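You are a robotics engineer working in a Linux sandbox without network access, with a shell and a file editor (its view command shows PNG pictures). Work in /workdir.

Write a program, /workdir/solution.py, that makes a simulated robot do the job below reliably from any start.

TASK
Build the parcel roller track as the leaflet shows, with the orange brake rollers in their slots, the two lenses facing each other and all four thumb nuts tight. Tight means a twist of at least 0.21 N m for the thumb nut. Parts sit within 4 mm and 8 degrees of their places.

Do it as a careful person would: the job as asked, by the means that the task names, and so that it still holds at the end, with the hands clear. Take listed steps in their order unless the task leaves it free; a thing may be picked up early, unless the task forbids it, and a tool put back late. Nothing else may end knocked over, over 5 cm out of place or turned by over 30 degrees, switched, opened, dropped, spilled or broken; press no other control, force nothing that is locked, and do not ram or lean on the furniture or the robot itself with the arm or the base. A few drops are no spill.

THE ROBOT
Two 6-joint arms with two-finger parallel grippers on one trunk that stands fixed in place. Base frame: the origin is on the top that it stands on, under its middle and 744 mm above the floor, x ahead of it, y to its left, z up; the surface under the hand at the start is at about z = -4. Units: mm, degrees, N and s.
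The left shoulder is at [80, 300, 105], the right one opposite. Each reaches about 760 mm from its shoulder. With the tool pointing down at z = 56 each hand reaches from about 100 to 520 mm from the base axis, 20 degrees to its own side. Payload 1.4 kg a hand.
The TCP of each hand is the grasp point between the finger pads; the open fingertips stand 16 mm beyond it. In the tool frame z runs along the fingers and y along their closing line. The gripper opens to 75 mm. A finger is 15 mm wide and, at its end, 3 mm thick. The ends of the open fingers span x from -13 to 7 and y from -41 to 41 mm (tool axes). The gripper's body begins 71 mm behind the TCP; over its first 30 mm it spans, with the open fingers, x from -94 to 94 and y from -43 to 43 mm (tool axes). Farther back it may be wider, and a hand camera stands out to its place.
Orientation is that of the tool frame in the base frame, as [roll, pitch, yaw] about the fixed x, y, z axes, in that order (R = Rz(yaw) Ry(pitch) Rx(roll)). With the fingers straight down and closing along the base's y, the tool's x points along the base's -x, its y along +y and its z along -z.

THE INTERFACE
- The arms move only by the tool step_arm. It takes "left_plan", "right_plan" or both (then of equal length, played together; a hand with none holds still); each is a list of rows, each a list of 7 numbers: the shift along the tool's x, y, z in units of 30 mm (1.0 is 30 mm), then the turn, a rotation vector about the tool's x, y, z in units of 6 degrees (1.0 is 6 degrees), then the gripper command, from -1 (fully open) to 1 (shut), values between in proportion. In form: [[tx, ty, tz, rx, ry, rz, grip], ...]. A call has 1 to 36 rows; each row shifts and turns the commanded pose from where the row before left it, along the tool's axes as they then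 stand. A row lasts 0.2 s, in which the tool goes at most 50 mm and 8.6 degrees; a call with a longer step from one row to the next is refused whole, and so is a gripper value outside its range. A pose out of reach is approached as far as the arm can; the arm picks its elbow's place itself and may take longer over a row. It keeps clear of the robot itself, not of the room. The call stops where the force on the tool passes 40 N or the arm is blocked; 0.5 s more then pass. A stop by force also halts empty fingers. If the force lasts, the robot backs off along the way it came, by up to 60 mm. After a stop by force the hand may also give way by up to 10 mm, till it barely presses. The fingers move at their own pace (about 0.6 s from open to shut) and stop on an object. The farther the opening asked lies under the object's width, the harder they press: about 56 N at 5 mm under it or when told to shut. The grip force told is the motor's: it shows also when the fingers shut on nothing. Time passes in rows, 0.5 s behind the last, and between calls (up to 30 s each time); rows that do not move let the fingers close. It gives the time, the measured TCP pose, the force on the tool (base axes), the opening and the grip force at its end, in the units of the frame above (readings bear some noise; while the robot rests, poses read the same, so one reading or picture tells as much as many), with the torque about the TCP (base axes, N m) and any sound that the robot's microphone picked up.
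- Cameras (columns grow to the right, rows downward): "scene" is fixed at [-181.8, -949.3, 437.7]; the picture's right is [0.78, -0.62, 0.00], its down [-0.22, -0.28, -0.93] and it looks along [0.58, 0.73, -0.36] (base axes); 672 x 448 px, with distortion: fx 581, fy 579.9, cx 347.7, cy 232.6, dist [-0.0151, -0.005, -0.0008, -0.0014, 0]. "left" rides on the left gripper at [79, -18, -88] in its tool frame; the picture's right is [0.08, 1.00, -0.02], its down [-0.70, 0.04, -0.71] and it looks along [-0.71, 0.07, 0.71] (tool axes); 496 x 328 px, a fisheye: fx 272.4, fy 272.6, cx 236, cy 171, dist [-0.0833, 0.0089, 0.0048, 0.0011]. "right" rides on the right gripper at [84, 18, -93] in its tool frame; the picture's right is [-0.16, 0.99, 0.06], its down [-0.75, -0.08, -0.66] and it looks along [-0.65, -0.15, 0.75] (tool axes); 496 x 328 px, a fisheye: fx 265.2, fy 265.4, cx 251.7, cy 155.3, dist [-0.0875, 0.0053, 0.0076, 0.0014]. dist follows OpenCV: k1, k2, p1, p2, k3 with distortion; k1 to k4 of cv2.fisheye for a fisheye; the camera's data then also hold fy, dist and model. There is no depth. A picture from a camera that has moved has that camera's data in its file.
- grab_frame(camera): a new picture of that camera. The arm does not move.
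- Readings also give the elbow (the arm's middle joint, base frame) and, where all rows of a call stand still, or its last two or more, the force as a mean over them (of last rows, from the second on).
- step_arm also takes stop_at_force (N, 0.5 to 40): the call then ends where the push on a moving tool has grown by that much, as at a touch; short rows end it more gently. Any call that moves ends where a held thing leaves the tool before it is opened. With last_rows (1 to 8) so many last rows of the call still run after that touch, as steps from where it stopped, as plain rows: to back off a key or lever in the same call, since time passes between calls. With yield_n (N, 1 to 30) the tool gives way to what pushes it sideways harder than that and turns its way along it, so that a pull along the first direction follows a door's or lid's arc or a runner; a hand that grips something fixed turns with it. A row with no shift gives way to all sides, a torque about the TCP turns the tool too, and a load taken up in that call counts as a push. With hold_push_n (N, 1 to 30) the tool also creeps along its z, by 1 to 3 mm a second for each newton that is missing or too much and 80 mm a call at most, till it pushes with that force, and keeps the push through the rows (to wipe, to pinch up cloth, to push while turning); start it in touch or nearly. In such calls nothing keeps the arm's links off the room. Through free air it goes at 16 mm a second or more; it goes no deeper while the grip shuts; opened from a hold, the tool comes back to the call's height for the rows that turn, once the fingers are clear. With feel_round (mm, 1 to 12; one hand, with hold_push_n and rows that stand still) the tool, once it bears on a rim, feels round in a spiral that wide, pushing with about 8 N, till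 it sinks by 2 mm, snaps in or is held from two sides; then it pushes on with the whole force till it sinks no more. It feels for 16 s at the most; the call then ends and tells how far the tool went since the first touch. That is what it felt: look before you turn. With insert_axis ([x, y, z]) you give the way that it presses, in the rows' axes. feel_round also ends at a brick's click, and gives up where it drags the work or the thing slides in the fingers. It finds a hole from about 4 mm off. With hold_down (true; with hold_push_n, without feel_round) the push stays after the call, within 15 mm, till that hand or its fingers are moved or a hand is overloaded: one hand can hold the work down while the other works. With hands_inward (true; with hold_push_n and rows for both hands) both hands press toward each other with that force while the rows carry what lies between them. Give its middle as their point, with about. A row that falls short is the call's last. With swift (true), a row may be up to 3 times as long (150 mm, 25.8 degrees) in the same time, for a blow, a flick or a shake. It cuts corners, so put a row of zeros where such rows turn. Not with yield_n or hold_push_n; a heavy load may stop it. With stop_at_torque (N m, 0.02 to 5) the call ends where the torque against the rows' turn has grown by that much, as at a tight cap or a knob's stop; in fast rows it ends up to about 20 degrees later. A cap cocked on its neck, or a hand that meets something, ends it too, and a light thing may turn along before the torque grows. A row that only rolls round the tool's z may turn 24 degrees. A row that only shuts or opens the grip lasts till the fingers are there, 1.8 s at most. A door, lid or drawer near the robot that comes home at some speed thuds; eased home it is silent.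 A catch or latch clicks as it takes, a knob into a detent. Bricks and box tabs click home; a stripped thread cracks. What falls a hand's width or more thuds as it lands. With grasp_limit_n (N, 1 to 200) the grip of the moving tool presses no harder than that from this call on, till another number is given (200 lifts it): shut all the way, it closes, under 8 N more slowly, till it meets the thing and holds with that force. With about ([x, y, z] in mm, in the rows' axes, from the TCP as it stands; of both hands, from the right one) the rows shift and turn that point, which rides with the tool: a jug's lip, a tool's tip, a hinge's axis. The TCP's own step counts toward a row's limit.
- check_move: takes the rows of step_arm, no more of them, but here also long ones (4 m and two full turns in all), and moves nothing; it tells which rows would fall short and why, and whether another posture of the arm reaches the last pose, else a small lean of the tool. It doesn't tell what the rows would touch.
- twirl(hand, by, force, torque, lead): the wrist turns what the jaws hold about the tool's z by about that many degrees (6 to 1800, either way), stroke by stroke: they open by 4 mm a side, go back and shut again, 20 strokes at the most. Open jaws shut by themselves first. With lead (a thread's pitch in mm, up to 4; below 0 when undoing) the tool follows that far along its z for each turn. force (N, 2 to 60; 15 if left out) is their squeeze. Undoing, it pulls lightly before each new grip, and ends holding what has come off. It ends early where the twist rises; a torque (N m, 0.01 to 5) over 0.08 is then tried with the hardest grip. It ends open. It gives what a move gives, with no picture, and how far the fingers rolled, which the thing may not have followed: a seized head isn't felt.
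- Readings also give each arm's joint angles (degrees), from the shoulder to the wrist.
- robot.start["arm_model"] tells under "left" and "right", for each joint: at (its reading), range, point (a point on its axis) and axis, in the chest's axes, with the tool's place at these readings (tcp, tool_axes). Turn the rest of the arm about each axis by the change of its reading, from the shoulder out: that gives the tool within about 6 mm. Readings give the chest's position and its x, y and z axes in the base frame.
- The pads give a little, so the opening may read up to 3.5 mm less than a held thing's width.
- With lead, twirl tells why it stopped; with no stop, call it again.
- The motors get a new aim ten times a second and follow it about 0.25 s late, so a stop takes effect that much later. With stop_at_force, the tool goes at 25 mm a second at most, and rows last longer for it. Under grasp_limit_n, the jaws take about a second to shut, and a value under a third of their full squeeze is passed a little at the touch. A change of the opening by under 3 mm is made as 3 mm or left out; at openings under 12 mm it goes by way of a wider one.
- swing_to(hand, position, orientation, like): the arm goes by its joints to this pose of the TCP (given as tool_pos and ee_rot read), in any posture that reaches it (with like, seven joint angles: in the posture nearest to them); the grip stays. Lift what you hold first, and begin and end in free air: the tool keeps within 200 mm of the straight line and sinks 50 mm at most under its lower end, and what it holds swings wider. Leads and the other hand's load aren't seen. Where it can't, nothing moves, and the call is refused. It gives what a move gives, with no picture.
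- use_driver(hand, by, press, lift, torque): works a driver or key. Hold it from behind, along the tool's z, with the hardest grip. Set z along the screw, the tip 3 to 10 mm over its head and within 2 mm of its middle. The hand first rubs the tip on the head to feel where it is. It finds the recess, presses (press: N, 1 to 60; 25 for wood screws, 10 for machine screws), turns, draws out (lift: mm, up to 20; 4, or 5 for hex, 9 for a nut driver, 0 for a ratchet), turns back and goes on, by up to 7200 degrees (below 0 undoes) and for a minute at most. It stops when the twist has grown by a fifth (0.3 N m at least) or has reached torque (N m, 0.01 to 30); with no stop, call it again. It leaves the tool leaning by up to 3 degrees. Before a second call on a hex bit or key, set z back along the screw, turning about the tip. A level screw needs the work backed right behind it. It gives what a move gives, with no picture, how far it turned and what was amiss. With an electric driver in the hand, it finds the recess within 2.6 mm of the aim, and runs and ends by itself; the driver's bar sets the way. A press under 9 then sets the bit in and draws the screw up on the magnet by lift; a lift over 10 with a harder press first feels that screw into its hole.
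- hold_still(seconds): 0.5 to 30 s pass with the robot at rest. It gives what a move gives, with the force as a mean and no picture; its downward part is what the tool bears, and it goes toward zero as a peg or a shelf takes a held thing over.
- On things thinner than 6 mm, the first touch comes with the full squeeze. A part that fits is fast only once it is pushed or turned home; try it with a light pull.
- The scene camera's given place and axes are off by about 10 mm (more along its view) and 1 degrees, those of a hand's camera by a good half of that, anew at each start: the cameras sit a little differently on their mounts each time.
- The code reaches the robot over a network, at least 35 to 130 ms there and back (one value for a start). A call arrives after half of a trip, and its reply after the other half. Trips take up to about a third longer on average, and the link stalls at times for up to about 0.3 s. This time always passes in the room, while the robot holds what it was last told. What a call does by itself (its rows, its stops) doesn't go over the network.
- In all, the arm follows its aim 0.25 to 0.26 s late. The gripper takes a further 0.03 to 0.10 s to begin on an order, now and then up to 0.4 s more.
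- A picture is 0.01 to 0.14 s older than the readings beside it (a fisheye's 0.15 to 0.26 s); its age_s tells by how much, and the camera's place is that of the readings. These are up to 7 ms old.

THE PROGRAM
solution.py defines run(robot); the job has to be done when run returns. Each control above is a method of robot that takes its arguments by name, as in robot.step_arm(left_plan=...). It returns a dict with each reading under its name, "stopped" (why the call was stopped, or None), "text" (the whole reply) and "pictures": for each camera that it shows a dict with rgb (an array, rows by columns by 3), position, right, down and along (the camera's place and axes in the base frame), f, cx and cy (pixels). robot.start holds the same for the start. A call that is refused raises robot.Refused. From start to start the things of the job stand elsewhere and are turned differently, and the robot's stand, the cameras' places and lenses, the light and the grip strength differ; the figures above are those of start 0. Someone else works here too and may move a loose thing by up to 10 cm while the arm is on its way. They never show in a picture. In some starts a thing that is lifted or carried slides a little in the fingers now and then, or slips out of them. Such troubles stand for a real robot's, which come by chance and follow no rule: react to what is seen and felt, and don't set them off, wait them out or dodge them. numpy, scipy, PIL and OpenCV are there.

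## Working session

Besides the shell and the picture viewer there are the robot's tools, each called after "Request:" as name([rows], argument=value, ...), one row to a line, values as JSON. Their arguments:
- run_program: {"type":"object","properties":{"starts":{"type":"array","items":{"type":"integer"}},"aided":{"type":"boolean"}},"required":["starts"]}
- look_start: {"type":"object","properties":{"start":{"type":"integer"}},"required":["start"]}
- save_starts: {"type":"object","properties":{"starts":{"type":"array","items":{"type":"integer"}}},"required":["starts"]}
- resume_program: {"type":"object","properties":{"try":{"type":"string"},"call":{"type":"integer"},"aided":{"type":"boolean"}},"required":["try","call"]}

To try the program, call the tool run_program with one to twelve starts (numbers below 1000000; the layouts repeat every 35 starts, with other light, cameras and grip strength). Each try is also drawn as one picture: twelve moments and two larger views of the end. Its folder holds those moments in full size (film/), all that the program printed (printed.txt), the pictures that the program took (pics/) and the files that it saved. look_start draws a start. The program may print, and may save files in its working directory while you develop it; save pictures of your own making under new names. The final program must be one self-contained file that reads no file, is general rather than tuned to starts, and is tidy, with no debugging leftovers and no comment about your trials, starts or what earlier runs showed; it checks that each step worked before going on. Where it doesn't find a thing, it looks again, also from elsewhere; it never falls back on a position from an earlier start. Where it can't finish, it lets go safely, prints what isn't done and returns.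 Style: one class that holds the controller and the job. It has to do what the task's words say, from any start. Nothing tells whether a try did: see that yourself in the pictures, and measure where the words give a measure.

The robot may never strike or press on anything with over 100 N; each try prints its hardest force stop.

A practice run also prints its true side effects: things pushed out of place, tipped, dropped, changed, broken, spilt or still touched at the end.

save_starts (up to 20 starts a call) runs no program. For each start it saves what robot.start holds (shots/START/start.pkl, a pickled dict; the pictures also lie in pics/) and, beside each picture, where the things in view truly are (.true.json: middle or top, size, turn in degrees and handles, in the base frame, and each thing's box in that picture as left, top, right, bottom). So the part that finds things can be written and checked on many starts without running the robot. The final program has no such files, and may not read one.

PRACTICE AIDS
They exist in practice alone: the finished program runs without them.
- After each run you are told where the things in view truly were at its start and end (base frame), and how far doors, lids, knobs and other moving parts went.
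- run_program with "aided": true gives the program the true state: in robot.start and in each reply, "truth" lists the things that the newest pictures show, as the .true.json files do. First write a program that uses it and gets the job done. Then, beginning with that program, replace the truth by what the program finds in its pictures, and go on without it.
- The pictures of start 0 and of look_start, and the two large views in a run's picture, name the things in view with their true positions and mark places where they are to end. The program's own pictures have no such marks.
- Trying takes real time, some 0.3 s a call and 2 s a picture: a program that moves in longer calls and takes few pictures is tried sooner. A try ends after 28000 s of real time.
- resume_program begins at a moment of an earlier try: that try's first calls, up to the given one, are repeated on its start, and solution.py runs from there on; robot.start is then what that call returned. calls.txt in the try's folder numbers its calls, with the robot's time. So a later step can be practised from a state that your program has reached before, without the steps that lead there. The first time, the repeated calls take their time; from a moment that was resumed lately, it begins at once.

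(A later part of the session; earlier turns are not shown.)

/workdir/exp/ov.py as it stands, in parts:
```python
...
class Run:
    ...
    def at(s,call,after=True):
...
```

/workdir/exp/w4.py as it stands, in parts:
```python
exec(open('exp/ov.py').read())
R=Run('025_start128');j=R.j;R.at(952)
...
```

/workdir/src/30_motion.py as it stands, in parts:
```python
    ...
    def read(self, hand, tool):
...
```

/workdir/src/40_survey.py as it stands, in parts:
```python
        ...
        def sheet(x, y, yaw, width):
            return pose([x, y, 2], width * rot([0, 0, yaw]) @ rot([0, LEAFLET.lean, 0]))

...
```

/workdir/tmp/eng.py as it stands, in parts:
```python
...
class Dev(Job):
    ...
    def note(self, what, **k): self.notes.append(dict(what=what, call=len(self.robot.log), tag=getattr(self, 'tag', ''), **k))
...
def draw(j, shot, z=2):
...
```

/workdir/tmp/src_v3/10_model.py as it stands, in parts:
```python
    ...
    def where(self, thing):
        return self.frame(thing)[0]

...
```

Request:
run_program(starts=[10,14,45,49], aided=true)

```text
start 10: the program ran to its end; ended at 250 s after 138 calls; force stops 0; side effects: none; picture: runs/027_start10/film.png
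truly, at the start (base frame, mm): track base middle [327.0, 3.0, 36.0], turned -75.0 degrees; slotted rail middle [412.0, 266.0, 11.0], turned -76.0 degrees; guide bar middle [468.0, 273.0, 4.0], turned -83.0 degrees; slotted rail middle [509.0, -163.0, 11.0], turned -81.0 degrees; guide bar middle [577.0, -139.0, 4.0], turned -68.0 degrees; roller middle [210.0, 425.0, 14.0], turned -74.0 degrees; roller middle [448.0, -409.0, 14.0], turned -75.0 degrees; roller middle [244.0, 307.0, 14.0], turned -74.0 degrees; roller middle [401.0, -233.0, 14.0], turned -75.0 degrees; brake roller middle [261.0, 249.0, 14.0], turned -74.0 degrees; roller middle [432.0, -351.0, 14.0], turned -75.0 degrees; brake roller middle [227.0, 366.0, 14.0], turned -74.0 degrees; roller middle [416.0, -292.0, 14.0], turned -75.0 degrees; end stop middle [400.0, -521.0, 39.0], turned 137.0 degrees; light sensor middle [133.0, 180.0, 19.0], turned -173.0 degrees; thumb nut middle [38.0, 454.0, 2.0], turned -178.0 degrees
truly, at the end (base frame, mm): track base middle [327.0, 3.0, 36.0], turned -75.0 degrees; slotted rail middle [412.0, 266.0, 11.0], turned -76.0 degrees; guide bar middle [468.0, 273.0, 4.0], turned -83.0 degrees; slotted rail middle [509.0, -163.0, 11.0], turned -81.0 degrees; guide bar middle [577.0, -139.0, 4.0], turned -68.0 degrees; roller middle [210.0, 425.0, 14.0], turned -74.0 degrees; roller middle [448.0, -409.0, 14.0], turned -75.0 degrees; roller middle [244.0, 307.0, 14.0], turned -74.0 degrees; roller middle [401.0, -233.0, 14.0], turned -75.0 degrees; brake roller middle [261.0, 249.0, 14.0], turned -74.0 degrees; roller middle [432.0, -351.0, 14.0], turned -75.0 degrees; brake roller middle [227.0, 366.0, 14.0], turned -74.0 degrees; roller middle [416.0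, -292.0, 14.0], turned -75.0 degrees; end stop middle [400.0, -521.0, 39.0], turned 137.0 degrees; light sensor middle [133.0, 180.0, 19.0], turned -173.0 degrees; reflector middle [156.0, 497.0, 19.0], turned 80.0 degrees
84 sizes [1.06 1.03 1.08 1.03 1.08 1.04 1.06 1.05 1.09 1.05]
84 leaflet [578.98  81.5   11.7  390.59] 0.22173403
84 leaflet [ 794.56 -721.57   15.19  387.63] 0.124502905
84 slots -120.0 [-0.94 -0.97 -0.93 -0.82  0.99 -0.58  0.99 -0.75]
84 find rail [0.55 0.53 0.  ]
84 find bar [0.6  0.56]
84 find roller [0.81 0.79 0.79 0.74 0.71 0.65 0.07]
84 find brake [0.63 0.62 0.09]
84 find sensor [0.63]
84 find reflector [0.57 0.07]
84 find stop [0.34 0.17]
84 find nut [0.69 0.69 0.61 0.46 0.38]
118 leaflet [578.07  81.08  11.8  388.56] 0.24187803
118 leaflet [ 794.59 -721.2    14.82  391.5 ] 0.12469261
118 far [ 788.93 -143.62] inf
118 == drag right [-105.    114.      0.11] inf [ 788.93 -143.62] 221.1
128 find nut [0.64 0.5 ]
128 far [ 787.13 -144.04] inf
128 == drag right [-105.    114.      0.11] inf [ 787.13 -144.04] 238.9
138 find nut [0.64 0.15]

start 14: the program ran to its end; ended at 264 s after 137 calls; force stops 0; side effects: none; picture: runs/027_start14/film.png
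truly, at the start (base frame, mm): track base middle [283.0, -13.0, 38.0], turned -104.0 degrees; slotted rail middle [481.0, 185.0, 13.0], turned -106.0 degrees; guide bar middle [529.0, 155.0, 5.0], turned -106.0 degrees; slotted rail middle [330.0, -317.0, 13.0], turned -105.0 degrees; guide bar middle [397.0, -323.0, 5.0], turned -113.0 degrees; roller middle [390.0, 412.0, 16.0], turned -106.0 degrees; roller middle [175.0, -434.0, 16.0], turned -104.0 degrees; roller middle [355.0, 293.0, 16.0], turned -106.0 degrees; roller middle [221.0, -254.0, 16.0], turned -104.0 degrees; brake roller middle [338.0, 234.0, 16.0], turned -106.0 degrees; roller middle [191.0, -374.0, 16.0], turned -104.0 degrees; brake roller middle [373.0, 352.0, 16.0], turned -106.0 degrees; roller middle [206.0, -314.0, 16.0], turned -104.0 degrees; end stop middle [16.0, -475.0, 41.0], turned 99.0 degrees; light sensor middle [446.0, 237.0, 21.0], turned 176.0 degrees; reflector middle [559.0, 421.0, 21.0], turned -142.0 degrees
truly, at the end (base frame, mm): track base middle [283.0, -13.0, 38.0], turned -104.0 degrees; slotted rail middle [481.0, 185.0, 13.0], turned -106.0 degrees; guide bar middle [529.0, 155.0, 5.0], turned -106.0 degrees; slotted rail middle [330.0, -317.0, 13.0], turned -105.0 degrees; guide bar middle [397.0, -323.0, 5.0], turned -113.0 degrees; roller middle [390.0, 412.0, 16.0], turned -106.0 degrees; roller middle [175.0, -434.0, 16.0], turned -104.0 degrees; roller middle [355.0, 293.0, 16.0], turned -106.0 degrees; brake roller middle [338.0, 234.0, 16.0], turned -106.0 degrees; roller middle [191.0, -374.0, 16.0], turned -104.0 degrees; brake roller middle [373.0, 352.0, 16.0], turned -106.0 degrees; roller middle [206.0, -314.0, 16.0], turned -104.0 degrees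; end stop middle [16.0, -475.0, 41.0], turned 99.0 degrees; light sensor middle [446.0, 237.0, 21.0], turned 176.0 degrees; reflector middle [559.0, 421.0, 21.0], turned -142.0 degrees; thumb nut middle [667.0, 354.0, 3.0], turned -177.0 degrees
84 sizes [1.17 1.03 1.18 1.04 1.2  1.04 1.19 1.05 1.19 1.06]
84 leaflet [ 518.81 -103.06  -17.45  410.92] 0.20539291
84 leaflet [ 334.02 -865.02  -14.4   418.22] 0.15846188
84 slots -124.0 [-0.98 -0.98 -0.95 -0.9   1.   -0.8   0.96 -0.88]
84 find rail [0.62 0.55 0.1 ]
84 find bar [0.59 0.56]
84 find roller [0.83 0.75 0.75 0.74 0.74 0.73 0.02]
84 find brake [0.68 0.68]
84 find sensor [0.64]
84 find reflector [0.58 0.2 ]
84 find stop [0.43 0.19]
84 find nut [0.75 0.63 0.57 0.54 0.38]
118 leaflet [ 522.48 -104.05  -17.77  417.13] 0.21380538
118 leaflet [ 333.21 -871.87  -14.37  419.26] 0.19722521
118 far [740.85 352.46] inf
118 == drag left [105.   135.     4.41] -32.99 [740.85 352.46] 228.3
125 on nut [-0.69  0.7  -1.62  0.17  0.19  0.19]
126 dragged [74.19  6.51  2.46  0.38 -0.07 -0.05]
137 find nut [0.62 0.23]
137 far [652.49 118.31] 5.89

start 45: the program ran to its end; ended at 246 s after 123 calls; force stops 0; side effects: none; picture: runs/027_start45/film.png
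truly, at the start (base frame, mm): track base middle [327.0, 3.0, 36.0], turned -75.0 degrees; slotted rail middle [412.0, 266.0, 11.0], turned -76.0 degrees; guide bar middle [468.0, 273.0, 4.0], turned -83.0 degrees; slotted rail middle [509.0, -163.0, 11.0], turned -81.0 degrees; guide bar middle [577.0, -139.0, 4.0], turned -68.0 degrees; roller middle [210.0, 425.0, 14.0], turned -74.0 degrees; roller middle [448.0, -409.0, 14.0], turned -75.0 degrees; roller middle [244.0, 307.0, 14.0], turned -74.0 degrees; roller middle [401.0, -233.0, 14.0], turned -75.0 degrees; brake roller middle [261.0, 249.0, 14.0], turned -74.0 degrees; roller middle [432.0, -351.0, 14.0], turned -75.0 degrees; brake roller middle [227.0, 366.0, 14.0], turned -74.0 degrees; roller middle [416.0, -292.0, 14.0], turned -75.0 degrees; end stop middle [400.0, -521.0, 39.0], turned 137.0 degrees; light sensor middle [133.0, 180.0, 19.0], turned -173.0 degrees; reflector middle [156.0, 497.0, 19.0], turned 80.0 degrees
truly, at the end (base frame, mm): track base middle [327.0, 3.0, 36.0], turned -75.0 degrees; slotted rail middle [412.0, 266.0, 11.0], turned -76.0 degrees; guide bar middle [468.0, 273.0, 4.0], turned -83.0 degrees; slotted rail middle [509.0, -163.0, 11.0], turned -81.0 degrees; guide bar middle [577.0, -139.0, 4.0], turned -68.0 degrees; roller middle [210.0, 425.0, 14.0], turned -74.0 degrees; roller middle [448.0, -409.0, 14.0], turned -75.0 degrees; roller middle [244.0, 307.0, 14.0], turned -74.0 degrees; roller middle [401.0, -233.0, 14.0], turned -75.0 degrees; brake roller middle [261.0, 249.0, 14.0], turned -74.0 degrees; roller middle [432.0, -351.0, 14.0], turned -75.0 degrees; brake roller middle [227.0, 366.0, 14.0], turned -74.0 degrees; roller middle [416.0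, -292.0, 14.0], turned -75.0 degrees; end stop middle [400.0, -521.0, 39.0], turned 137.0 degrees; light sensor middle [133.0, 180.0, 19.0], turned -173.0 degrees; reflector middle [156.0, 497.0, 19.0], turned 80.0 degrees
Traceback (most recent call last):
  File "solution.py", line 1906, in run
    try: main(j)
         ~~~~^^^
  File "solution.py", line 1915, in main
    j.drag(nut);j.snap(j.nearer(j.where(nut)[:3,3])[0])
    ~~~~~~^^^^^
  File "solution.py", line 1527, in drag
    self.confirm(hand, nut)
    ~~~~~~~~~~~~^^^^^^^^^^^
  File "solution.py", line 1474, in confirm
    self.lose(part)
    ~~~~~~~~~^^^^^^
  File "solution.py", line 1268, in lose
    raise Trouble(f"the {part.kind} {why}")
<run_path>.Trouble: the nut isn't where it should be

start 49: the program ran to its end; ended at 291 s after 154 calls; force stops 0; side effects: none; picture: runs/027_start49/film.png
truly, at the start (base frame, mm): track base middle [283.0, -13.0, 38.0], turned -104.0 degrees; slotted rail middle [481.0, 185.0, 13.0], turned -106.0 degrees; guide bar middle [529.0, 155.0, 5.0], turned -106.0 degrees; slotted rail middle [330.0, -317.0, 13.0], turned -105.0 degrees; guide bar middle [397.0, -323.0, 5.0], turned -113.0 degrees; roller middle [390.0, 412.0, 16.0], turned -106.0 degrees; roller middle [175.0, -434.0, 16.0], turned -104.0 degrees; roller middle [355.0, 293.0, 16.0], turned -106.0 degrees; roller middle [221.0, -254.0, 16.0], turned -104.0 degrees; brake roller middle [338.0, 234.0, 16.0], turned -106.0 degrees; roller middle [191.0, -374.0, 16.0], turned -104.0 degrees; brake roller middle [373.0, 352.0, 16.0], turned -106.0 degrees; roller middle [206.0, -314.0, 16.0], turned -104.0 degrees; end stop middle [16.0, -475.0, 41.0], turned 99.0 degrees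; light sensor middle [446.0, 237.0, 21.0], turned 176.0 degrees; reflector middle [559.0, 421.0, 21.0], turned -142.0 degrees
truly, at the end (base frame, mm): track base middle [283.0, -13.0, 38.0], turned -104.0 degrees; slotted rail middle [481.0, 185.0, 13.0], turned -106.0 degrees; guide bar middle [529.0, 155.0, 5.0], turned -106.0 degrees; slotted rail middle [330.0, -317.0, 13.0], turned -105.0 degrees; guide bar middle [397.0, -323.0, 5.0], turned -113.0 degrees; roller middle [390.0, 412.0, 16.0], turned -106.0 degrees; roller middle [175.0, -434.0, 16.0], turned -104.0 degrees; roller middle [355.0, 293.0, 16.0], turned -106.0 degrees; roller middle [221.0, -254.0, 16.0], turned -104.0 degrees; brake roller middle [338.0, 234.0, 16.0], turned -106.0 degrees; roller middle [191.0, -374.0, 16.0], turned -104.0 degrees; brake roller middle [373.0, 352.0, 16.0], turned -106.0 degrees; roller middle [206.0, -314.0, 16.0], turned -104.0 degrees; end stop middle [16.0, -475.0, 41.0], turned 99.0 degrees; light sensor middle [446.0, 237.0, 21.0], turned 176.0 degrees; reflector middle [559.0, 421.0, 21.0], turned -142.0 degrees
13.67  425.38] 0.19105476
84 slots -122.0 [-0.99 -1.   -0.97 -0.94  1.   -0.8   0.97 -0.84]
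84 find rail [0.62 0.5  0.16]
84 find bar [0.71 0.64]
84 find roller [0.81 0.8  0.8  0.79 0.76 0.73 0.05]
84 find brake [0.67 0.65 0.07]
84 find sensor [0.6]
84 find reflector [0.69 0.19]
84 find stop [0.4  0.24]
84 find nut [0.62 0.61 0.58 0.54 0.41]
115 leaflet [ 522.78 -102.31  -17.73  415.74] 0.28961924
115 leaflet [ 335.73 -873.47  -13.82  422.9 ] 0.22701986
115 far [740.03 352.49] inf
115 == drag left [105.   135.     4.41] -33.05 [740.03 352.49] 221.8
122 on nut [-0.41  2.34 -6.2  -0.01  0.36  0.29]
123 dragged [81.03  6.22 13.85  0.46 -1.82 -0.3 ]
134 find nut [0.67 0.18]
134 far [724.2  356.44] inf
134 == drag left [ 90.   138.    -7.14] -33.94 [724.2  356.44] 258.0
142 on nut [-1.2  -0.65 -0.78 -0.06  0.22  0.12]
143 dragged [82.83  3.9  17.   -0.23 -2.56 -0.97]
154 find nut [0.56 0.19]
```

```bash
cd /workdir; tail -3 runs/027_start45/say.txt; cat > exp/w5.py <<'E'
exec(open('exp/ov.py').read())
for r in ('027_start10','027_start45','027_start14','027_start49'):
    j=Run(r).j;print(r,j.where(j.base)[:2,3],j.size,j.bench,[j.mean[a.stand] for a in j.arm.values()],j.mean[j.arm['right'].offsets])
ims=[]
for r,cs in (('027_start45',(122,)),('027_start10',(122,128)),('027_start49',(120,125,139))):
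    R=Run(r)
    for c in cs:
        sh=R.at(c);R.j.furniture=[];im=draw(R.j,sh,1.1)[::-1,::-1].copy();cv2.putText(im,f"{r} {R.note['call']} {sh.hand}",(4,16),0,.55,(0,255,255),1);ims.append(im)
sheet(ims,3)
E
OMP_NUM_THREADS=1 python3 exp/w5.py; grep -l "thumb nut" shots/{10,14}/pics/*.true.json
```

```text
119 leaflet [ 793.65 -722.99   14.36  391.02] 0.18670757
119 far [ 480.22 -890.62] inf
119 == drag right [ 90.   123.   -66.57] -30.11 [ 480.22 -890.62] 233.6
027_start10 [326.66   3.7 ] 1.0487320040108283 -3.3533018710289557 [array([17.02, -3.05, -4.84,  0.33, -0.93,  0.  ]), array([ 1.8 ,  2.17,  1.61,  0.01, -1.24,  0.  ])] [ 0.28  0.47 -0.09  0.27  0.83 -0.14]
027_start45 [326.9    3.39] 1.0495062679366167 -2.727807929785711 [array([18.33, -2.56, -2.43,  0.11, -0.93,  0.  ]), array([ 1.03,  2.57,  2.23, -0.01, -1.19,  0.  ])] [ 0.12  0.68 -0.01  0.01  0.95 -0.39]
027_start14 [284.47 -12.86] 1.0645629297829093 -3.8788362353056813 [array([-6.17, -1.61,  0.59,  0.18, -1.52,  0.  ]), array([-27.27,   2.29,   0.24,   0.51,  -0.75,   0.  ])] [ 0.71  0.54 -0.83 -6.48  2.39 -0.01]
027_start49 [285.22 -12.86] 1.061937655402036 -5.050638453149986 [array([-4.68, -2.75,  1.88,  0.19, -1.52,  0.  ]), array([-25.22,   3.33,  -1.27,   0.35,  -0.55,   0.  ])] [ 0.65 -0.22 -0.26 -6.66  2.2   0.05]
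shots/10/pics/000_left.true.json
shots/10/pics/000_right.true.json
shots/10/pics/000_scene.true.json
```

View /workdir/tmp/a.png

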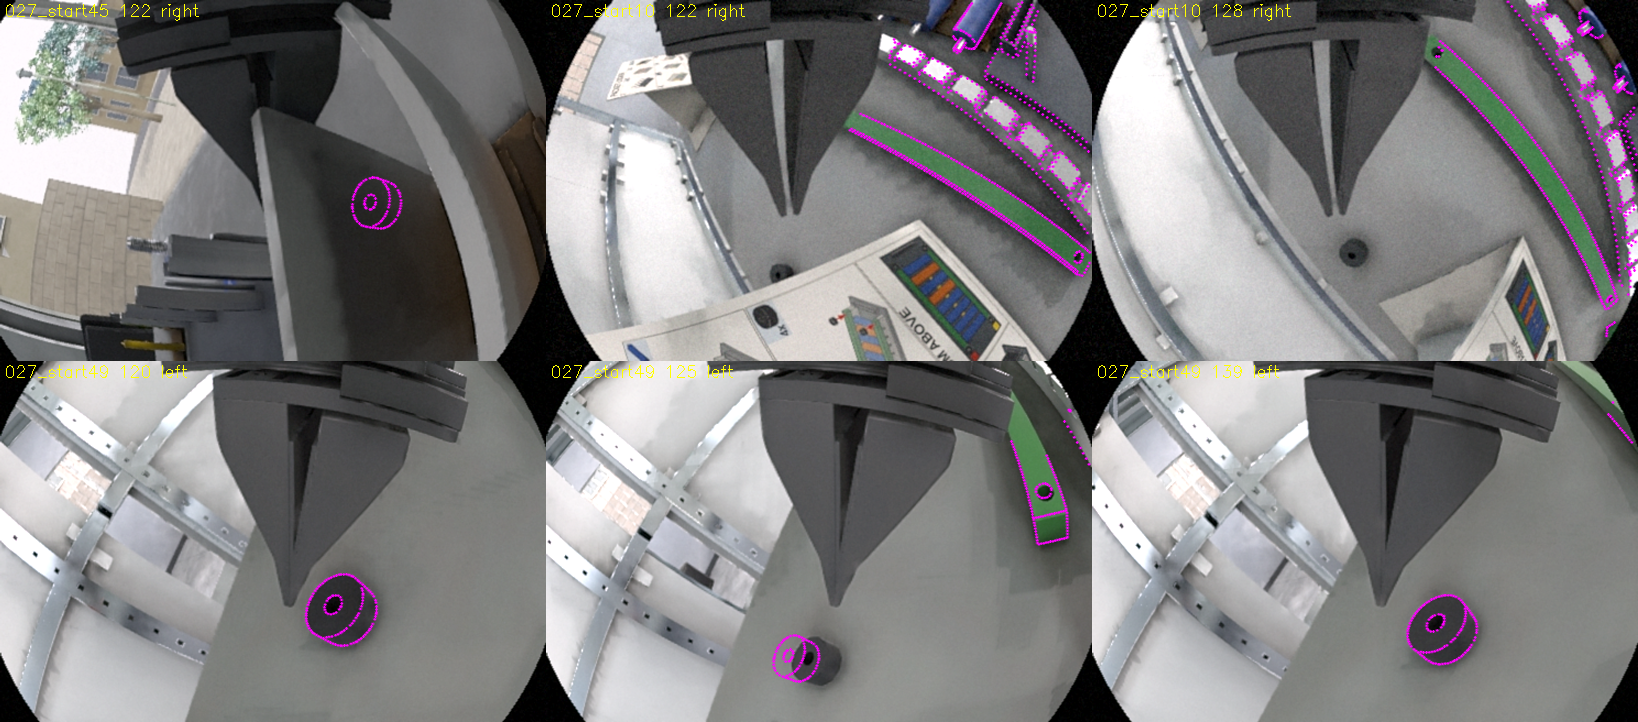

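```bash
cd /workdir; wc src/*; cat build.py; cat src/00_head.py src/05_init.py src/10_model.py
```

```text
   254   2010  14401 src/00_head.py
    31    169   1823 src/05_init.py
   162    993   8560 src/10_model.py
   305   2229  19388 src/20_vision.py
   198   1475  12765 src/30_motion.py
   343   2134  19101 src/40_survey.py
   125    956   7892 src/50_plan.py
   355   1979  18454 src/60_handle.py
    74    334   3450 src/70_job.py
  1847  12279 105834 total
import sys,glob,zlib,base64
s=''.join(open(f).read() for f in sorted(glob.glob('src/*.py')))
if sys.argv[1]=='final': s=''.join(l for l in s.splitlines(True) if not l.rstrip().endswith('# DEV'))
else: s+=''.join('\nimport io,zlib,base64\nCP=io.BytesIO(zlib.decompress(base64.b64decode(%r)))\n'%base64.b64encode(zlib.compress(open(n,'rb').read())) for n in sys.argv[1:] if n.endswith('.pkl'))+''.join(open(f'dev/{n}.py').read() for n in ['common']+sys.argv[1:] if not n.endswith('.pkl'))
compile(s,'solution.py','exec');open('solution.py','w').write(s)
"""Builds the parcel roller track with two soft arms and their hand cameras.

The program keeps one Kalman filter over the arms' calibration, the kit's size and every part's pose. Each picture
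updates it by fitting the outlines of the parts' models to the edges seen. All moves are aimed in that estimate.
Lengths are in mm and angles in degrees.
"""
from contextlib import contextmanager, suppress
from functools import cache
from itertools import islice, product
from operator import attrgetter

import cv2
import numpy as np
from scipy.optimize import linear_sum_assignment
from scipy.spatial import ConvexHull
from scipy.spatial.transform import Rotation


class Record:
    """Named values."""

    def __init__(self, **values):
        vars(self).update(values)


HANDS = ("left", "right")
OTHER = {"left": "right", "right": "left"}
SIDE = {"left": 1, "right": -1}

# The arm: each joint's offset from the one before and its axis, then the TCP's offset from the last joint.
LINKS = np.array([[0, 0, 0], [20, 0, 105], [0, 0, 264], [-60, 0, 245], [0, 0, 74], [0, 0, 0]], float)
AXES = np.eye(3)[[2, 1, 1, 1, 0, 2]]
TCP = np.array([44, 0, 166.3])
LIMITS = np.array([[-144, -80, 26, -85, -75, -115], [144, 112, 168, 85.5, 75, 115]])
WEIGHTS = [(1, 13.7, (0, 0, 130)), (2, 9.8, (-50, 0, 120)), (3, 4.9, (0, 0, 55)), (5, 9.8, (10, 0, 55))]
SAG = np.array([0, 0.045, 0.02, 0.42, 0.6, 0.85])  # degrees that a link droops under each N m
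PLAY = np.array([0.22, 0.06, 0.04, 0.05, 0.10, 0.10])  # how far a link trails its motor
GIVE = np.degrees(1 / np.array([80, 80, 80, 10, 10, 10]))  # degrees that a motor yields to each N m
FRICTION = np.array([0.44, 0.36, 0.36, 0.76, 0.66, 0.82])  # how far an unloaded motor trails its command
DRAG = np.array([0, 0.12, 0.125, 0.4, 0.6, 0.6])  # how much farther under each N m
JERK = np.array([0.08, 0.18, 0.22, 0.16, 0.10, 0.14])  # by how much a joint that moves misses its aim
SLACK = np.array([0.10, 0.08, 0.08, 0.15, 0.15, 0.20])  # what the calibration leaves unexplained
REST = {hand: np.array([15.0 * SIDE[hand], -33, 76, 78, 0, 0]) for hand in HANDS}
# The left arm's postures for looking over the bench, with the camera on one side of the fingers and then on the other.
SWEEP = np.array([[swing, 0, 85, 77, 36 * way, -96 * way]
                  for way, swings in ((1, (-45, -20, 10, 35, 60)), (-1, (80, 50, 20, -10, -40, -65, -90))) for swing in swings])
# Where on the base plate the left hand looks to calibrate itself, from how far, how steeply and toward which bearing.
CLOSE_VIEWS = ((0, 330, 55, -45), (-150, 200, 60, -60), (-260, 200, 80, 30), (-200, 170, 35, -20), (-100, 200, 85, 0))
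FULL_OPENING = 75.0
PADS = np.array([0, 0, 10.0])  # the middle of what the fingertips touch, in the tool's frame
TILTS = np.r_[-54:-42:3, -42:42:6, 42:55:3]  # of the fingers against a part's upright
# A finger's cross sections: z, its thickness at the front, the x and thickness of its ridge, the x of its back edge.
FINGER = ((16, 2.5, 0, 2.7, -4.5), (0, 7, -5, 7.3, -16), (-20, 13.5, -15, 18, -40), (-40, 21, -27, 35, -71),
          (-56, 26, -35, 44, -90), (-80, 26, -35, 44, -90))
# Boxes round the arm, by the frame that they ride on: -1 is the foot, 0 to 5 the joints, 6 the tool.
HULL = {-1: [((-45, 55), (-42, 42), (0, 140)), ((-38, 38), (-102, 102), (0, 8))],
        1: [((-36, 36), (-42, 42), (-35, 300))],
        2: [((-92, -28), (-36, 36), (-10, 280))],
        3: [((-85, 30), (-32, 32), (0, 108))],
        6: [((-75, -13), (-31, 31), (-170, -100)), ((-94, 6), (-48, 48), (-100, -66))]}

# The kit at size 1, in the base plate's frame: x along the arrow, z up from the bench.
KIT = Record(plate=12.0, stud_x=156.0, stud_y=69.0, stud_r=4.0, stud_top=81.0, thread=66.0, post_x=-185.0, post_y=69.0,
             post_w=5.0, post_top=62.0, pocket_x=186.0, pocket_top=32.0, pocket_in_x=5.8, pocket_in_y=51.8,
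             pocket_out_x=8.8, pocket_out_y=54.6, tail=-80.2, neck=39.6, tip=80.8, shaft=7.3, barb=21.7,
             pitch=36.0, slot=4.15, slot_floor=21.0, chamfer=2.4, axis=38.0, hole=4.4, barrel=57.3, axle=3.2, lens_z=36.5, lens_r=8.3)
# How each part is held and put in: its width and the height of the grip on it, how far the fingertips reach beyond that,
# the grip's turns about z and shifts along x, the turns about z and about x that leave the part the same, how far it sinks
# onto its seat, and its weight in N.
FITS = {kind: Record(width=width, height=height, depth=depth, sides=sides, shifts=shifts, yaws=yaws, spins=spins, entry=entry,
                     weight=weight)
        for kinds, width, height, depth, sides, shifts, yaws, spins, entry, weight in (
            (["rail"], 18, 17, 12, [0], (0, -36, 36, -72, 72), (0, 180), [0], 69, 2.7),
            (["bar"], 18, 13, 6, [0], range(-90, 91, 30), (0, 180), [0], 35, 1.3),
            (["roller", "brake"], 28, 0, 6, [0], (0, -15, 15), (0, 180), (0, -10, 10, -20, 20), 22, 0.6),
            (["nut"], 27.5, 11, 7, [0], [0], range(0, 360, 15), [0], 15, 0.1),
            (["sensor", "reflector"], 24, 36, 9, (0, 90, 180, 270), [0], [0], [0], 22, 0.3),
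            (["stop"], 8, 60, 11, [0], (0, -20, 20), (0, 180), [0], 20, 0.7)) for kind in kinds}
# How each part shows from above: how many there are, the pictures' layer and the contrast that counts as faint in it, the
# heights at which it shows, how high its origin lies, half its length, and the turn after which it looks the same.
SIGNS = {kind: Record(count=count, layer=layer, faint=faint, levels=levels, lift=lift, reach=reach, period=period)
         for kind, count, layer, faint, levels, lift, reach, period in (
             ("base", 1, "yellow", 0.15, [12.05], 0, 82, 360),
             ("rail", 2, "bright", 0.08, [33], 0, 170, 180),
             ("bar", 2, "green", 0.12, [14], 0, 170, 180),
             ("roller", 6, "blue", 0.15, [25], 20.3, 60, 180),
             ("brake", 2, "orange", 0.25, [25], 20.3, 60, 180),
             ("sensor", 1, "yellow", 0.2, [8, 44], 0, 17, 90),
             ("reflector", 1, "red", 0.2, [8, 46], 0, 17, 90),
             ("stop", 1, "dark", 0.08, [32, 52, 72], 5.7, 50, 180),
             ("nut", 4, "dark", 0.1, [13], 0, 14, 1))}
# A nut: how high over its seat the thread takes, its pitch, how far the fingers open round it, their squeeze in N while it
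# runs down, and the twists in N m that the wrist reads, friction included, when it is snug and when it is tight.
NUT = Record(start=7.0, pitch=1.25, spare=16.0, squeeze=12, snug=0.25, tight=0.55)
RACKS = {"roller": (44, 24, 9), "brake": (44, 24, 9), "stop": (33, 24, 27)}  # half length, half width and height
BEAMS, BLOCKS, UPRIGHTS = ("rail", "bar"), ("sensor", "reflector"), ("sensor", "reflector", "stop")
# The leaflet at width 1: its height, its lean, and the middle and the scale of its view from above.
LEAFLET = Record(height=0.722, lean=30.0, plan=(0, -0.315, 0.116), scale=0.000728)
CREASE = 0.75  # the cosine under which two faces meet in an edge that shows
CELL = 2.5  # of the maps of the bench
MIDDLE, BENCH = ((60, 540), (-400, 440)), ((-150, 850), (-900, 850))
HUES = {"red": (0, 15), "orange": (23, 17), "yellow": (50, 20), "green": (125, 55), "blue": (218, 30)}  # middle and spread
SHADES = {"hole": 0.1, "dark": 0.65, "plate": 0.7, "bench": 1.0, "rail": 1.5, "steel": 1.6, "shank": 0.8, "white": 2.0,
          "red": 0.7, "orange": 0.9, "yellow": 1.3, "green": 0.6, "blue": 0.8, "wood": 0.6, "arm": 0.4}
CLEAREST_FIRST = ["base", "roller", "bar", "brake", "sensor", "reflector", "rail", "stop", "nut"]
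TONES = list(HUES) + [tone for tone in SHADES if tone not in HUES]


def rot(vector):
    return cv2.Rodrigues(np.radians(np.asarray(vector, float)))[0]


def rotvec(matrix):
    return Rotation.from_matrix(matrix).as_rotvec(degrees=True)


def pose(place=(0, 0, 0), turn=None):
    result = np.eye(4)
    result[:3, 3] = place
    if turn is not None:
        result[:3, :3] = turn
    return result


def nudge(delta):
    return pose(delta[:3], rot(delta[3:6]))


def inverse(frame):
    return pose(-frame[:3, :3].T @ frame[:3, 3], frame[:3, :3].T)


def apply(frame, points):
    shift = frame[:3, 3] if frame.ndim == 2 else frame[:, None, :3, 3]
    return np.asarray(points, float) @ frame[..., :3, :3].swapaxes(-1, -2) + shift


def unit(vectors):
    return vectors / (np.linalg.norm(vectors, axis=-1, keepdims=True) + 1e-12)


def wrap(angle, period=360.0):
    return (angle + period / 2) % period - period / 2


def yaw_of(frame):
    return np.degrees(np.arctan2(frame[1, 0], frame[0, 0]))


def adjoint(frame):
    """Takes a small shift and turn along a frame's own axes to the same motion in the axes that it is given in."""
    turn, (x, y, z) = frame[:3, :3], np.radians(frame[:3, 3])
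    result = np.zeros((6, 6))
    result[:3, :3] = result[3:, 3:] = turn
    result[:3, 3:] = np.array([[0, -z, y], [z, 0, -x], [-y, x, 0]]) @ turn
    return result


def box(xs, ys, zs):
    return np.array(list(product(xs, ys, zs)), float)


def can(radius, ends, at=(0, 0, 0), axis=2, sides=20):
    angles = np.arange(sides) * 2 * np.pi / sides
    radius *= 1 + (np.pi / sides) ** 2 / 4
    points = [(radius * np.cos(angle), radius * np.sin(angle), end) for end in ends for angle in angles]
    return np.roll(points, axis + 1, axis=1) + at


def mesh(solids):
    """Faces and edges of a shape made of convex solids, each given as (tone, corner points)."""
    planes, owners, edges, first = [], [], [], 0
    for number, (_, points) in enumerate(solids):
        hull = ConvexHull(points)
        _, keep, face = np.unique(hull.equations.round(4) + 0.0, axis=0, return_index=True, return_inverse=True)
        face = face.ravel() + len(planes)
        for own, (corners, neighbours) in enumerate(zip(hull.simplices + first, hull.neighbors)):
            edges += [(corners[k - 2], corners[k - 1], face[own], face[other])
                      for k, other in enumerate(neighbours) if face[own] < face[other]]
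        planes += list(hull.equations[keep])
        owners += [number] * len(keep)
        first += len(points)
    planes, owners, edges = np.array(planes), np.array(owners), np.array(edges)
    corners = np.vstack([points for _, points in solids])
    return Record(corners=corners, planes=planes, owners=owners, edges=edges,
                  starts=np.searchsorted(owners, np.arange(len(solids))),
                  tones=np.array([TONES.index(tone) for tone, _ in solids])[owners],
                  sharp=(planes[edges[:, 2], :3] * planes[edges[:, 3], :3]).sum(1) < CREASE,
                  low=corners.min(0), high=corners.max(0))


def lattice(low, high, step):
    return box(*(np.linspace(a, b, int((b - a) / step) + 2) for a, b in zip(low, high)))


def distance_to(shape, points):
    """How far points lie outside a shape at the least; negative inside."""
    flat, least = points.reshape(-1, 3).T, np.inf
    for planes in np.split(shape.planes, shape.starts[1:]):
        least = np.minimum(least, (planes[:, :3] @ flat + planes[:, 3:]).max(0))
    return least.reshape(points.shape[:-1])


def finger_sections(opening):
    """The corners of both fingers' cross sections from tip to root, in the tool's frame."""
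    return np.array([[[(x, side * (opening / 2 + y), z) for x, y in ((7.5, 0), (7.5, front), (ridge, thick), (back, 2), (back, 0))]
                      for z, front, ridge, thick, back in FINGER] for side in (-1, 1)])


@cache
def finger_mesh(opening):
    return mesh([("arm", part.reshape(-1, 3)) for finger in finger_sections(opening) for part in (finger[:3], finger[2:])])


def kit_solids(k=KIT):
    """The parts' shapes at size 1. Their origins lie in the middle of the underside, a roller's on its axis."""
    skin = 0.1
    base = [("plate", box((-200, 200), (-90, 90), (0, k.plate))),
            ("yellow", box((k.tail, k.neck), (-k.shaft, k.shaft), (k.plate, k.plate + skin))),
            ("yellow", np.vstack([box([k.neck], (-k.barb, k.barb), (k.plate, k.plate + skin)),
                                  box([k.tip], [0], (k.plate, k.plate + skin))])),
            ("plate", box((k.pocket_x - k.pocket_out_x, k.pocket_x + k.pocket_out_x),
                          (-k.pocket_out_y, k.pocket_out_y), (k.plate, k.pocket_top))),
            ("hole", box((k.pocket_x - k.pocket_in_x, k.pocket_x + k.pocket_in_x),
                         (-k.pocket_in_y, k.pocket_in_y), (k.pocket_top, k.pocket_top + skin)))]
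    for x, y in product((-k.stud_x, k.stud_x), (-k.stud_y, k.stud_y)):
        base += [("shank", can(k.stud_r, (k.plate, k.thread), (x, y, 0), sides=12)),
                 ("steel", np.vstack([can(k.stud_r, (k.thread, k.stud_top - 1.5), (x, y, 0), sides=12),
                                      can(k.stud_r - 1, [k.stud_top], (x, y, 0), sides=12)]))]
    for tone, y in (("red", k.post_y), ("yellow", -k.post_y)):
        wide, narrow = (-k.post_w, k.post_w), (1.2 - k.post_w, k.post_w - 1.2)
        base.append((tone, np.vstack([box(wide, wide, (k.plate, k.post_top - 3)),
                                      box(narrow, narrow, [k.post_top])]) + (k.post_x, y, 0)))
    slots = (np.arange(8) - 3.5) * k.pitch
    rail = [("rail", box((-170, 170), (-9, 9), (0, k.slot_floor)))]
    for span in np.column_stack([[-170, *slots + k.slot], [*slots - k.slot, 170]]):
        crown = span + k.chamfer * np.array([1, -1]) * (np.abs(span) < 170)
        rail.append(("rail", np.vstack([box(span, (-9, 9), (k.slot_floor, 34 - k.chamfer)), box(crown, (-9, 9), [34])])))

    def holes(top):
        return [("hole", can(k.hole, (top, top + skin), (x, 0, 0), sides=12)) for x in (-k.stud_x, k.stud_x)]

    def roller(tone):
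        return [(tone, can(14, (-k.barrel, k.barrel), axis=0, sides=28)), ("steel", can(k.axle, (-76, 76), axis=0, sides=12))]

    def block(tone, lens):
        return [(tone, box((-12, 12), (-12, 12), (0, 50))), (lens, can(k.lens_r, (12, 12.5), (0, 0, k.lens_z), axis=0))]

    return {"base": base, "rail": rail + holes(34), "bar": [("green", box((-170, 170), (-9, 9), (0, 20)))] + holes(20),
            "roller": roller("blue"), "brake": roller("orange"),
            "nut": [("dark", can(13.65, (4, 16), sides=24)), ("hole", can(4.15, (16, 16 + skin), sides=12)),
                    ("shank", can(7.5, (0, 4), sides=12))],
            "stop": [("dark", box((-50, 50), (-4, 4), (0, 75)))],
            "sensor": block("yellow", "hole"), "reflector": block("red", "white")}


class Trouble(Exception):
    """A step did not work."""


class Job:
    def __init__(self, robot):
        self.robot, self.random = robot, np.random.default_rng(0)
        self.meshes = {kind: mesh(solids) for kind, solids in kit_solids().items()}
        self.mean, self.cov = np.zeros(0), np.zeros((0, 0))
        self.unknowns([0.05, 5], [1, -5])
        self.base, self.parts, self.furniture, self.arm = None, [], [], {}
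        self.steps, self.snags, self.extent, self.last_seen, self.reply = [], [], None, {}, robot.start
        for hand in HANDS:
            tool = self.tool_reading(robot.start, hand)
            arm = self.arm[hand] = Record(foot=np.array([60.0, 300 * SIDE[hand], 0]), aim=tool, grip=-1.0, held=None,
                                          width=FULL_OPENING, play=np.zeros(6), trim=np.zeros((2, 6)))
            arm.joints = self.joints_for(hand, tool)
            arm.offsets, arm.slack = self.unknowns([0.7, 0.7, 0.7, 2.5, 2, 2.5]), self.unknowns(SLACK)
            arm.bias = self.unknowns(np.zeros(6))
            arm.stand = self.unknowns([12, 4, 3, 0.25, 0.3, 0], [0, 0, 0, 0, -1.1, 0])
            mount = inverse(tool) @ self.camera_pose(robot.start["pictures"][hand])
            arm.camera = self.new_thing("camera", hand, mount, [5, 4, 7, 0.5, 0.6, 0.4])
            arm.fingers = Record(kind="arm", parent=hand)
            arm.hull = {link: Record(kind="arm", parent=hand, mesh=mesh([("arm", box(*span)) for span in spans]))
                        for link, spans in HULL.items()}
            arm.hull[7] = Record(kind="arm", parent=hand, mesh=mesh([("arm", self.camera_points(mount))]))
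            self.read(hand, tool)
            frame, slopes = self.tool_frame(hand)
            self.observe(adjoint(pose(-frame[:3, 3]))[:2] @ slopes, (tool - frame)[:2, 3], [3, 3])

    # ---- Kinematics

    def links(self, hand, joints):
        """The frames of the six joints and of the tool, for one set of joint angles or many."""
        frames = [pose(self.arm[hand].foot)]
        for offset, axis, angle in zip(LINKS, AXES, np.radians(joints).T[..., None, None]):
            cross = np.zeros((4, 4))
            cross[:3, :3] = np.cross(np.eye(3), axis)
            frames.append(frames[-1] @ (pose(offset) + np.sin(angle) * cross + (1 - np.cos(angle)) * (cross @ cross)))
        return frames[1:] + [frames[-1] @ pose(TCP)]

    def joints_for(self, hand, tools):
        """Joint angles for one tool pose or many; NaN where it is out of reach."""
        turn = tools[..., :3, :3]
        wrist = tools[..., :3, 3] - turn @ TCP - self.arm[hand].foot
        swing = np.arctan2(wrist[..., 1], wrist[..., 0])
        cos, sin = np.cos(swing)[..., None], np.sin(swing)[..., None]
        outward, across = cos * turn[..., 0, :] + sin * turn[..., 1, :], cos * turn[..., 1, :] - sin * turn[..., 0, :]
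        pitch = np.arctan2(outward[..., 2], turn[..., 2, 2]) % (2 * np.pi)
        out = np.hypot(wrist[..., 0], wrist[..., 1]) - LINKS[1, 0] - LINKS[4, 2] * np.sin(pitch)
        up = wrist[..., 2] - LINKS[1, 2] - LINKS[4, 2] * np.cos(pitch)
        upper, fore = np.linalg.norm(LINKS[2:4], axis=1)
        cosine = (out ** 2 + up ** 2 - upper ** 2 - fore ** 2) / (2 * upper * fore)
        bend = np.arccos(np.where(np.abs(cosine) < 1, cosine, np.nan))
        shoulder = np.arctan2(out, up) - np.arctan2(fore * np.sin(bend), upper + fore * np.cos(bend))
        elbow = bend - np.arctan2(LINKS[3, 0], LINKS[3, 2])
        return np.degrees(np.stack([swing, shoulder, elbow, pitch - shoulder - elbow,
                                    -np.arcsin(np.clip(across[..., 2], -1, 1)),
                                    np.arctan2(across[..., 0], across[..., 1])], -1))

    def torques(self, hand, joints, weights):
        """What the joints bear in N m under weights, each given as (link, N, place on the link)."""
        frames = np.array(self.links(hand, joints))
        axes, torques = np.einsum("kij,kj->ki", frames[:6, :3, :3], AXES), np.zeros(6)
        for link, weight, place in weights:
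            levers = apply(frames[link], place) - frames[:6, :3, 3]
            torques += weight / 1000 * np.cross(levers, axes)[:, 2] * (np.arange(6) <= link)
        return torques

    def stand(self, hand):
        """Takes the arm from where it is read to stand to where it truly stands."""
        arm = self.arm[hand]
        return pose(arm.foot) @ nudge(self.mean[arm.stand]) @ pose(-arm.foot)

    def posture(self, hand):
        """The true joint angles."""
        arm = self.arm[hand]
        return arm.joints + arm.sag - PLAY * arm.play + self.mean[arm.offsets] + self.mean[arm.slack]

    def posture_for(self, hand, tools):
        """The true joint angles for true tool poses; NaN where the arm can't take them."""
        joints = self.joints_for(hand, inverse(self.stand(hand)) @ tools)
        return np.where(self.leeway(hand, joints)[..., None] >= 0, joints, np.nan)

    def leeway(self, hand, joints):
        """How far true joint angles stay from the nearest limit, and from bringing the wrist over the foot."""
        offsets, slopes = self.mean[self.arm[hand].offsets], np.radians(np.cumsum(joints[..., 1:4], -1))
        outreach = LINKS[1, 0] + np.cos(slopes) @ LINKS[2:5, 0] + np.sin(slopes) @ LINKS[2:5, 2]
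        margins = np.minimum(joints - np.maximum(offsets, 0) - LIMITS[0], LIMITS[1] - joints + np.minimum(offsets, 0))
        return np.minimum(margins.min(-1), (outreach - 35) / 4)

    def eased(self, hand, tools):
        """Tool poses, leaned outward about the load or the fingertips as far as the wrist's limit requires."""
        arm, shape, tools = self.arm[hand], tools.shape, tools.reshape(-1, 4, 4).copy()
        point = arm.held.local[:3, 3] if arm.held else np.array([0, 0, FINGER[0][0]])
        pivots, most = apply(tools, [point])[:, 0], LIMITS[1, 3] + min(self.mean[arm.offsets][3], 0) - 1.5
        for _ in range(5):
            joints = np.nan_to_num(self.joints_for(hand, inverse(self.stand(hand)) @ tools))
            swing, lean = np.radians(joints[:, 0]), 0.7 * np.clip(joints[:, [3]] - most, 0, 7)
            turns = Rotation.from_rotvec(lean * np.column_stack([np.sin(swing), -np.cos(swing), 0 * swing]), degrees=True)
            tools[:, :3, :3] = turns.as_matrix() @ tools[:, :3, :3]
            tools[:, :3, 3] = pivots - tools[:, :3, :3] @ point
        return tools.reshape(shape)

    # ---- The estimate

    def unknowns(self, spreads, values=0.0):
        """Adds unknowns to the filter and returns where they stand in it."""
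        first, count = len(self.mean), len(spreads)
        self.mean = np.append(self.mean, np.zeros(count) + values)
        self.cov = np.pad(self.cov, (0, count))
        self.cov[first:, first:] = np.diag(np.square(spreads))
        return slice(first, first + count)

    def loosen(self, where, spreads, keep=1.0):
        """Keeps a share of what is known of some unknowns and adds doubt to them."""
        keep = np.zeros(len(spreads)) + keep
        self.mean[where] *= keep
        self.cov[where] *= keep[:, None]
        self.cov[:, where] *= keep
        self.cov[where, where] += np.diag(np.square(spreads))

    def observe(self, slopes, surplus, noise):
        """Updates the estimate by how far some measurements exceed what it foretold."""
        gain = self.cov @ slopes.T @ np.linalg.inv(slopes @ self.cov @ slopes.T + np.diag(np.square(noise)))
        self.mean, self.cov = self.mean + gain @ surplus, self.cov - gain @ slopes @ self.cov

    @property
    def size(self):
        return self.mean[0]

    @property
    def bench(self):
        return self.mean[1]

    def tool_frame(self, hand):
        """The tool's true pose and how it moves with each unknown."""
        arm, stand = self.arm[hand], self.stand(hand)
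        frames = stand @ np.array(self.links(hand, self.posture(hand)))
        axes = np.einsum("kij,kj->ki", frames[:6, :3, :3], AXES)
        slopes = np.zeros((6, len(self.mean)))
        slopes[:, arm.slack] = slopes[:, arm.offsets] = np.hstack([np.radians(np.cross(frames[:6, :3, 3], axes)), axes]).T
        slopes[:, arm.stand] = adjoint(stand @ pose(arm.foot))
        return frames[-1], slopes

    def frame(self, thing):
        """A thing's true pose and how it moves with each unknown. It rides on the bench, a hand or another part."""
        if thing.parent is None:
            below, slopes = pose((0, 0, self.bench)), np.zeros((6, len(self.mean)))
            slopes[2, 1] = 1
        elif thing.parent in HANDS:
            below, slopes = self.tool_frame(thing.parent)
        else:
            below, slopes = self.frame(thing.parent)
            slopes[:3, 0] += below[:3, :3] @ thing.local[:3, 3]
            below = below @ pose((self.size - 1) * thing.local[:3, 3])
        delta = self.mean[thing.delta]
        shifted = below @ thing.local @ pose(delta[:3])
        slopes[:, thing.delta] = adjoint(shifted)
        return shifted @ pose(turn=rot(delta[3:])), slopes

    def where(self, thing):
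        return self.frame(thing)[0]

    def tool(self, hand):
        return self.tool_frame(hand)[0]

    def new_thing(self, kind, parent, local, spreads):
        return Record(kind=kind, parent=parent, local=local, delta=self.unknowns(spreads), mesh=self.meshes.get(kind),
                      share=None, points=0, sides=np.zeros(4))

    def attach(self, thing, parent, local, spreads):
        thing.parent, thing.local = parent, local
        self.loosen(thing.delta, spreads, keep=0.0)

    def allow_slip(self, part, spreads):
        """Adds doubt to a held part's pose: shifts and turns between the pads, in the tool's axes."""
        root = adjoint(inverse(part.local) @ pose(PADS)) * spreads
        self.cov[part.delta, part.delta] += root @ root.T

    def doubt(self, part, amount):
        """Allows for a part having moved by about so many mm."""
        if part.parent in HANDS:
            self.allow_slip(part, np.minimum(amount, [50, 0.5, 50, 0.5, 50, 0.5]) * [1, 0.2, 1.3, 0.6, 2.2, 0.5])
        elif part.parent is None:
            self.loosen(part.delta, self.lying(part.kind, amount))
        else:
            self.loosen(part.delta, amount * np.append(np.full(4, 0.7), np.full(2, min(40 / SIGNS[part.kind].reach, 1))))

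    def scale_of(self, thing):
        return self.size if thing.kind in self.meshes else 1.0
```

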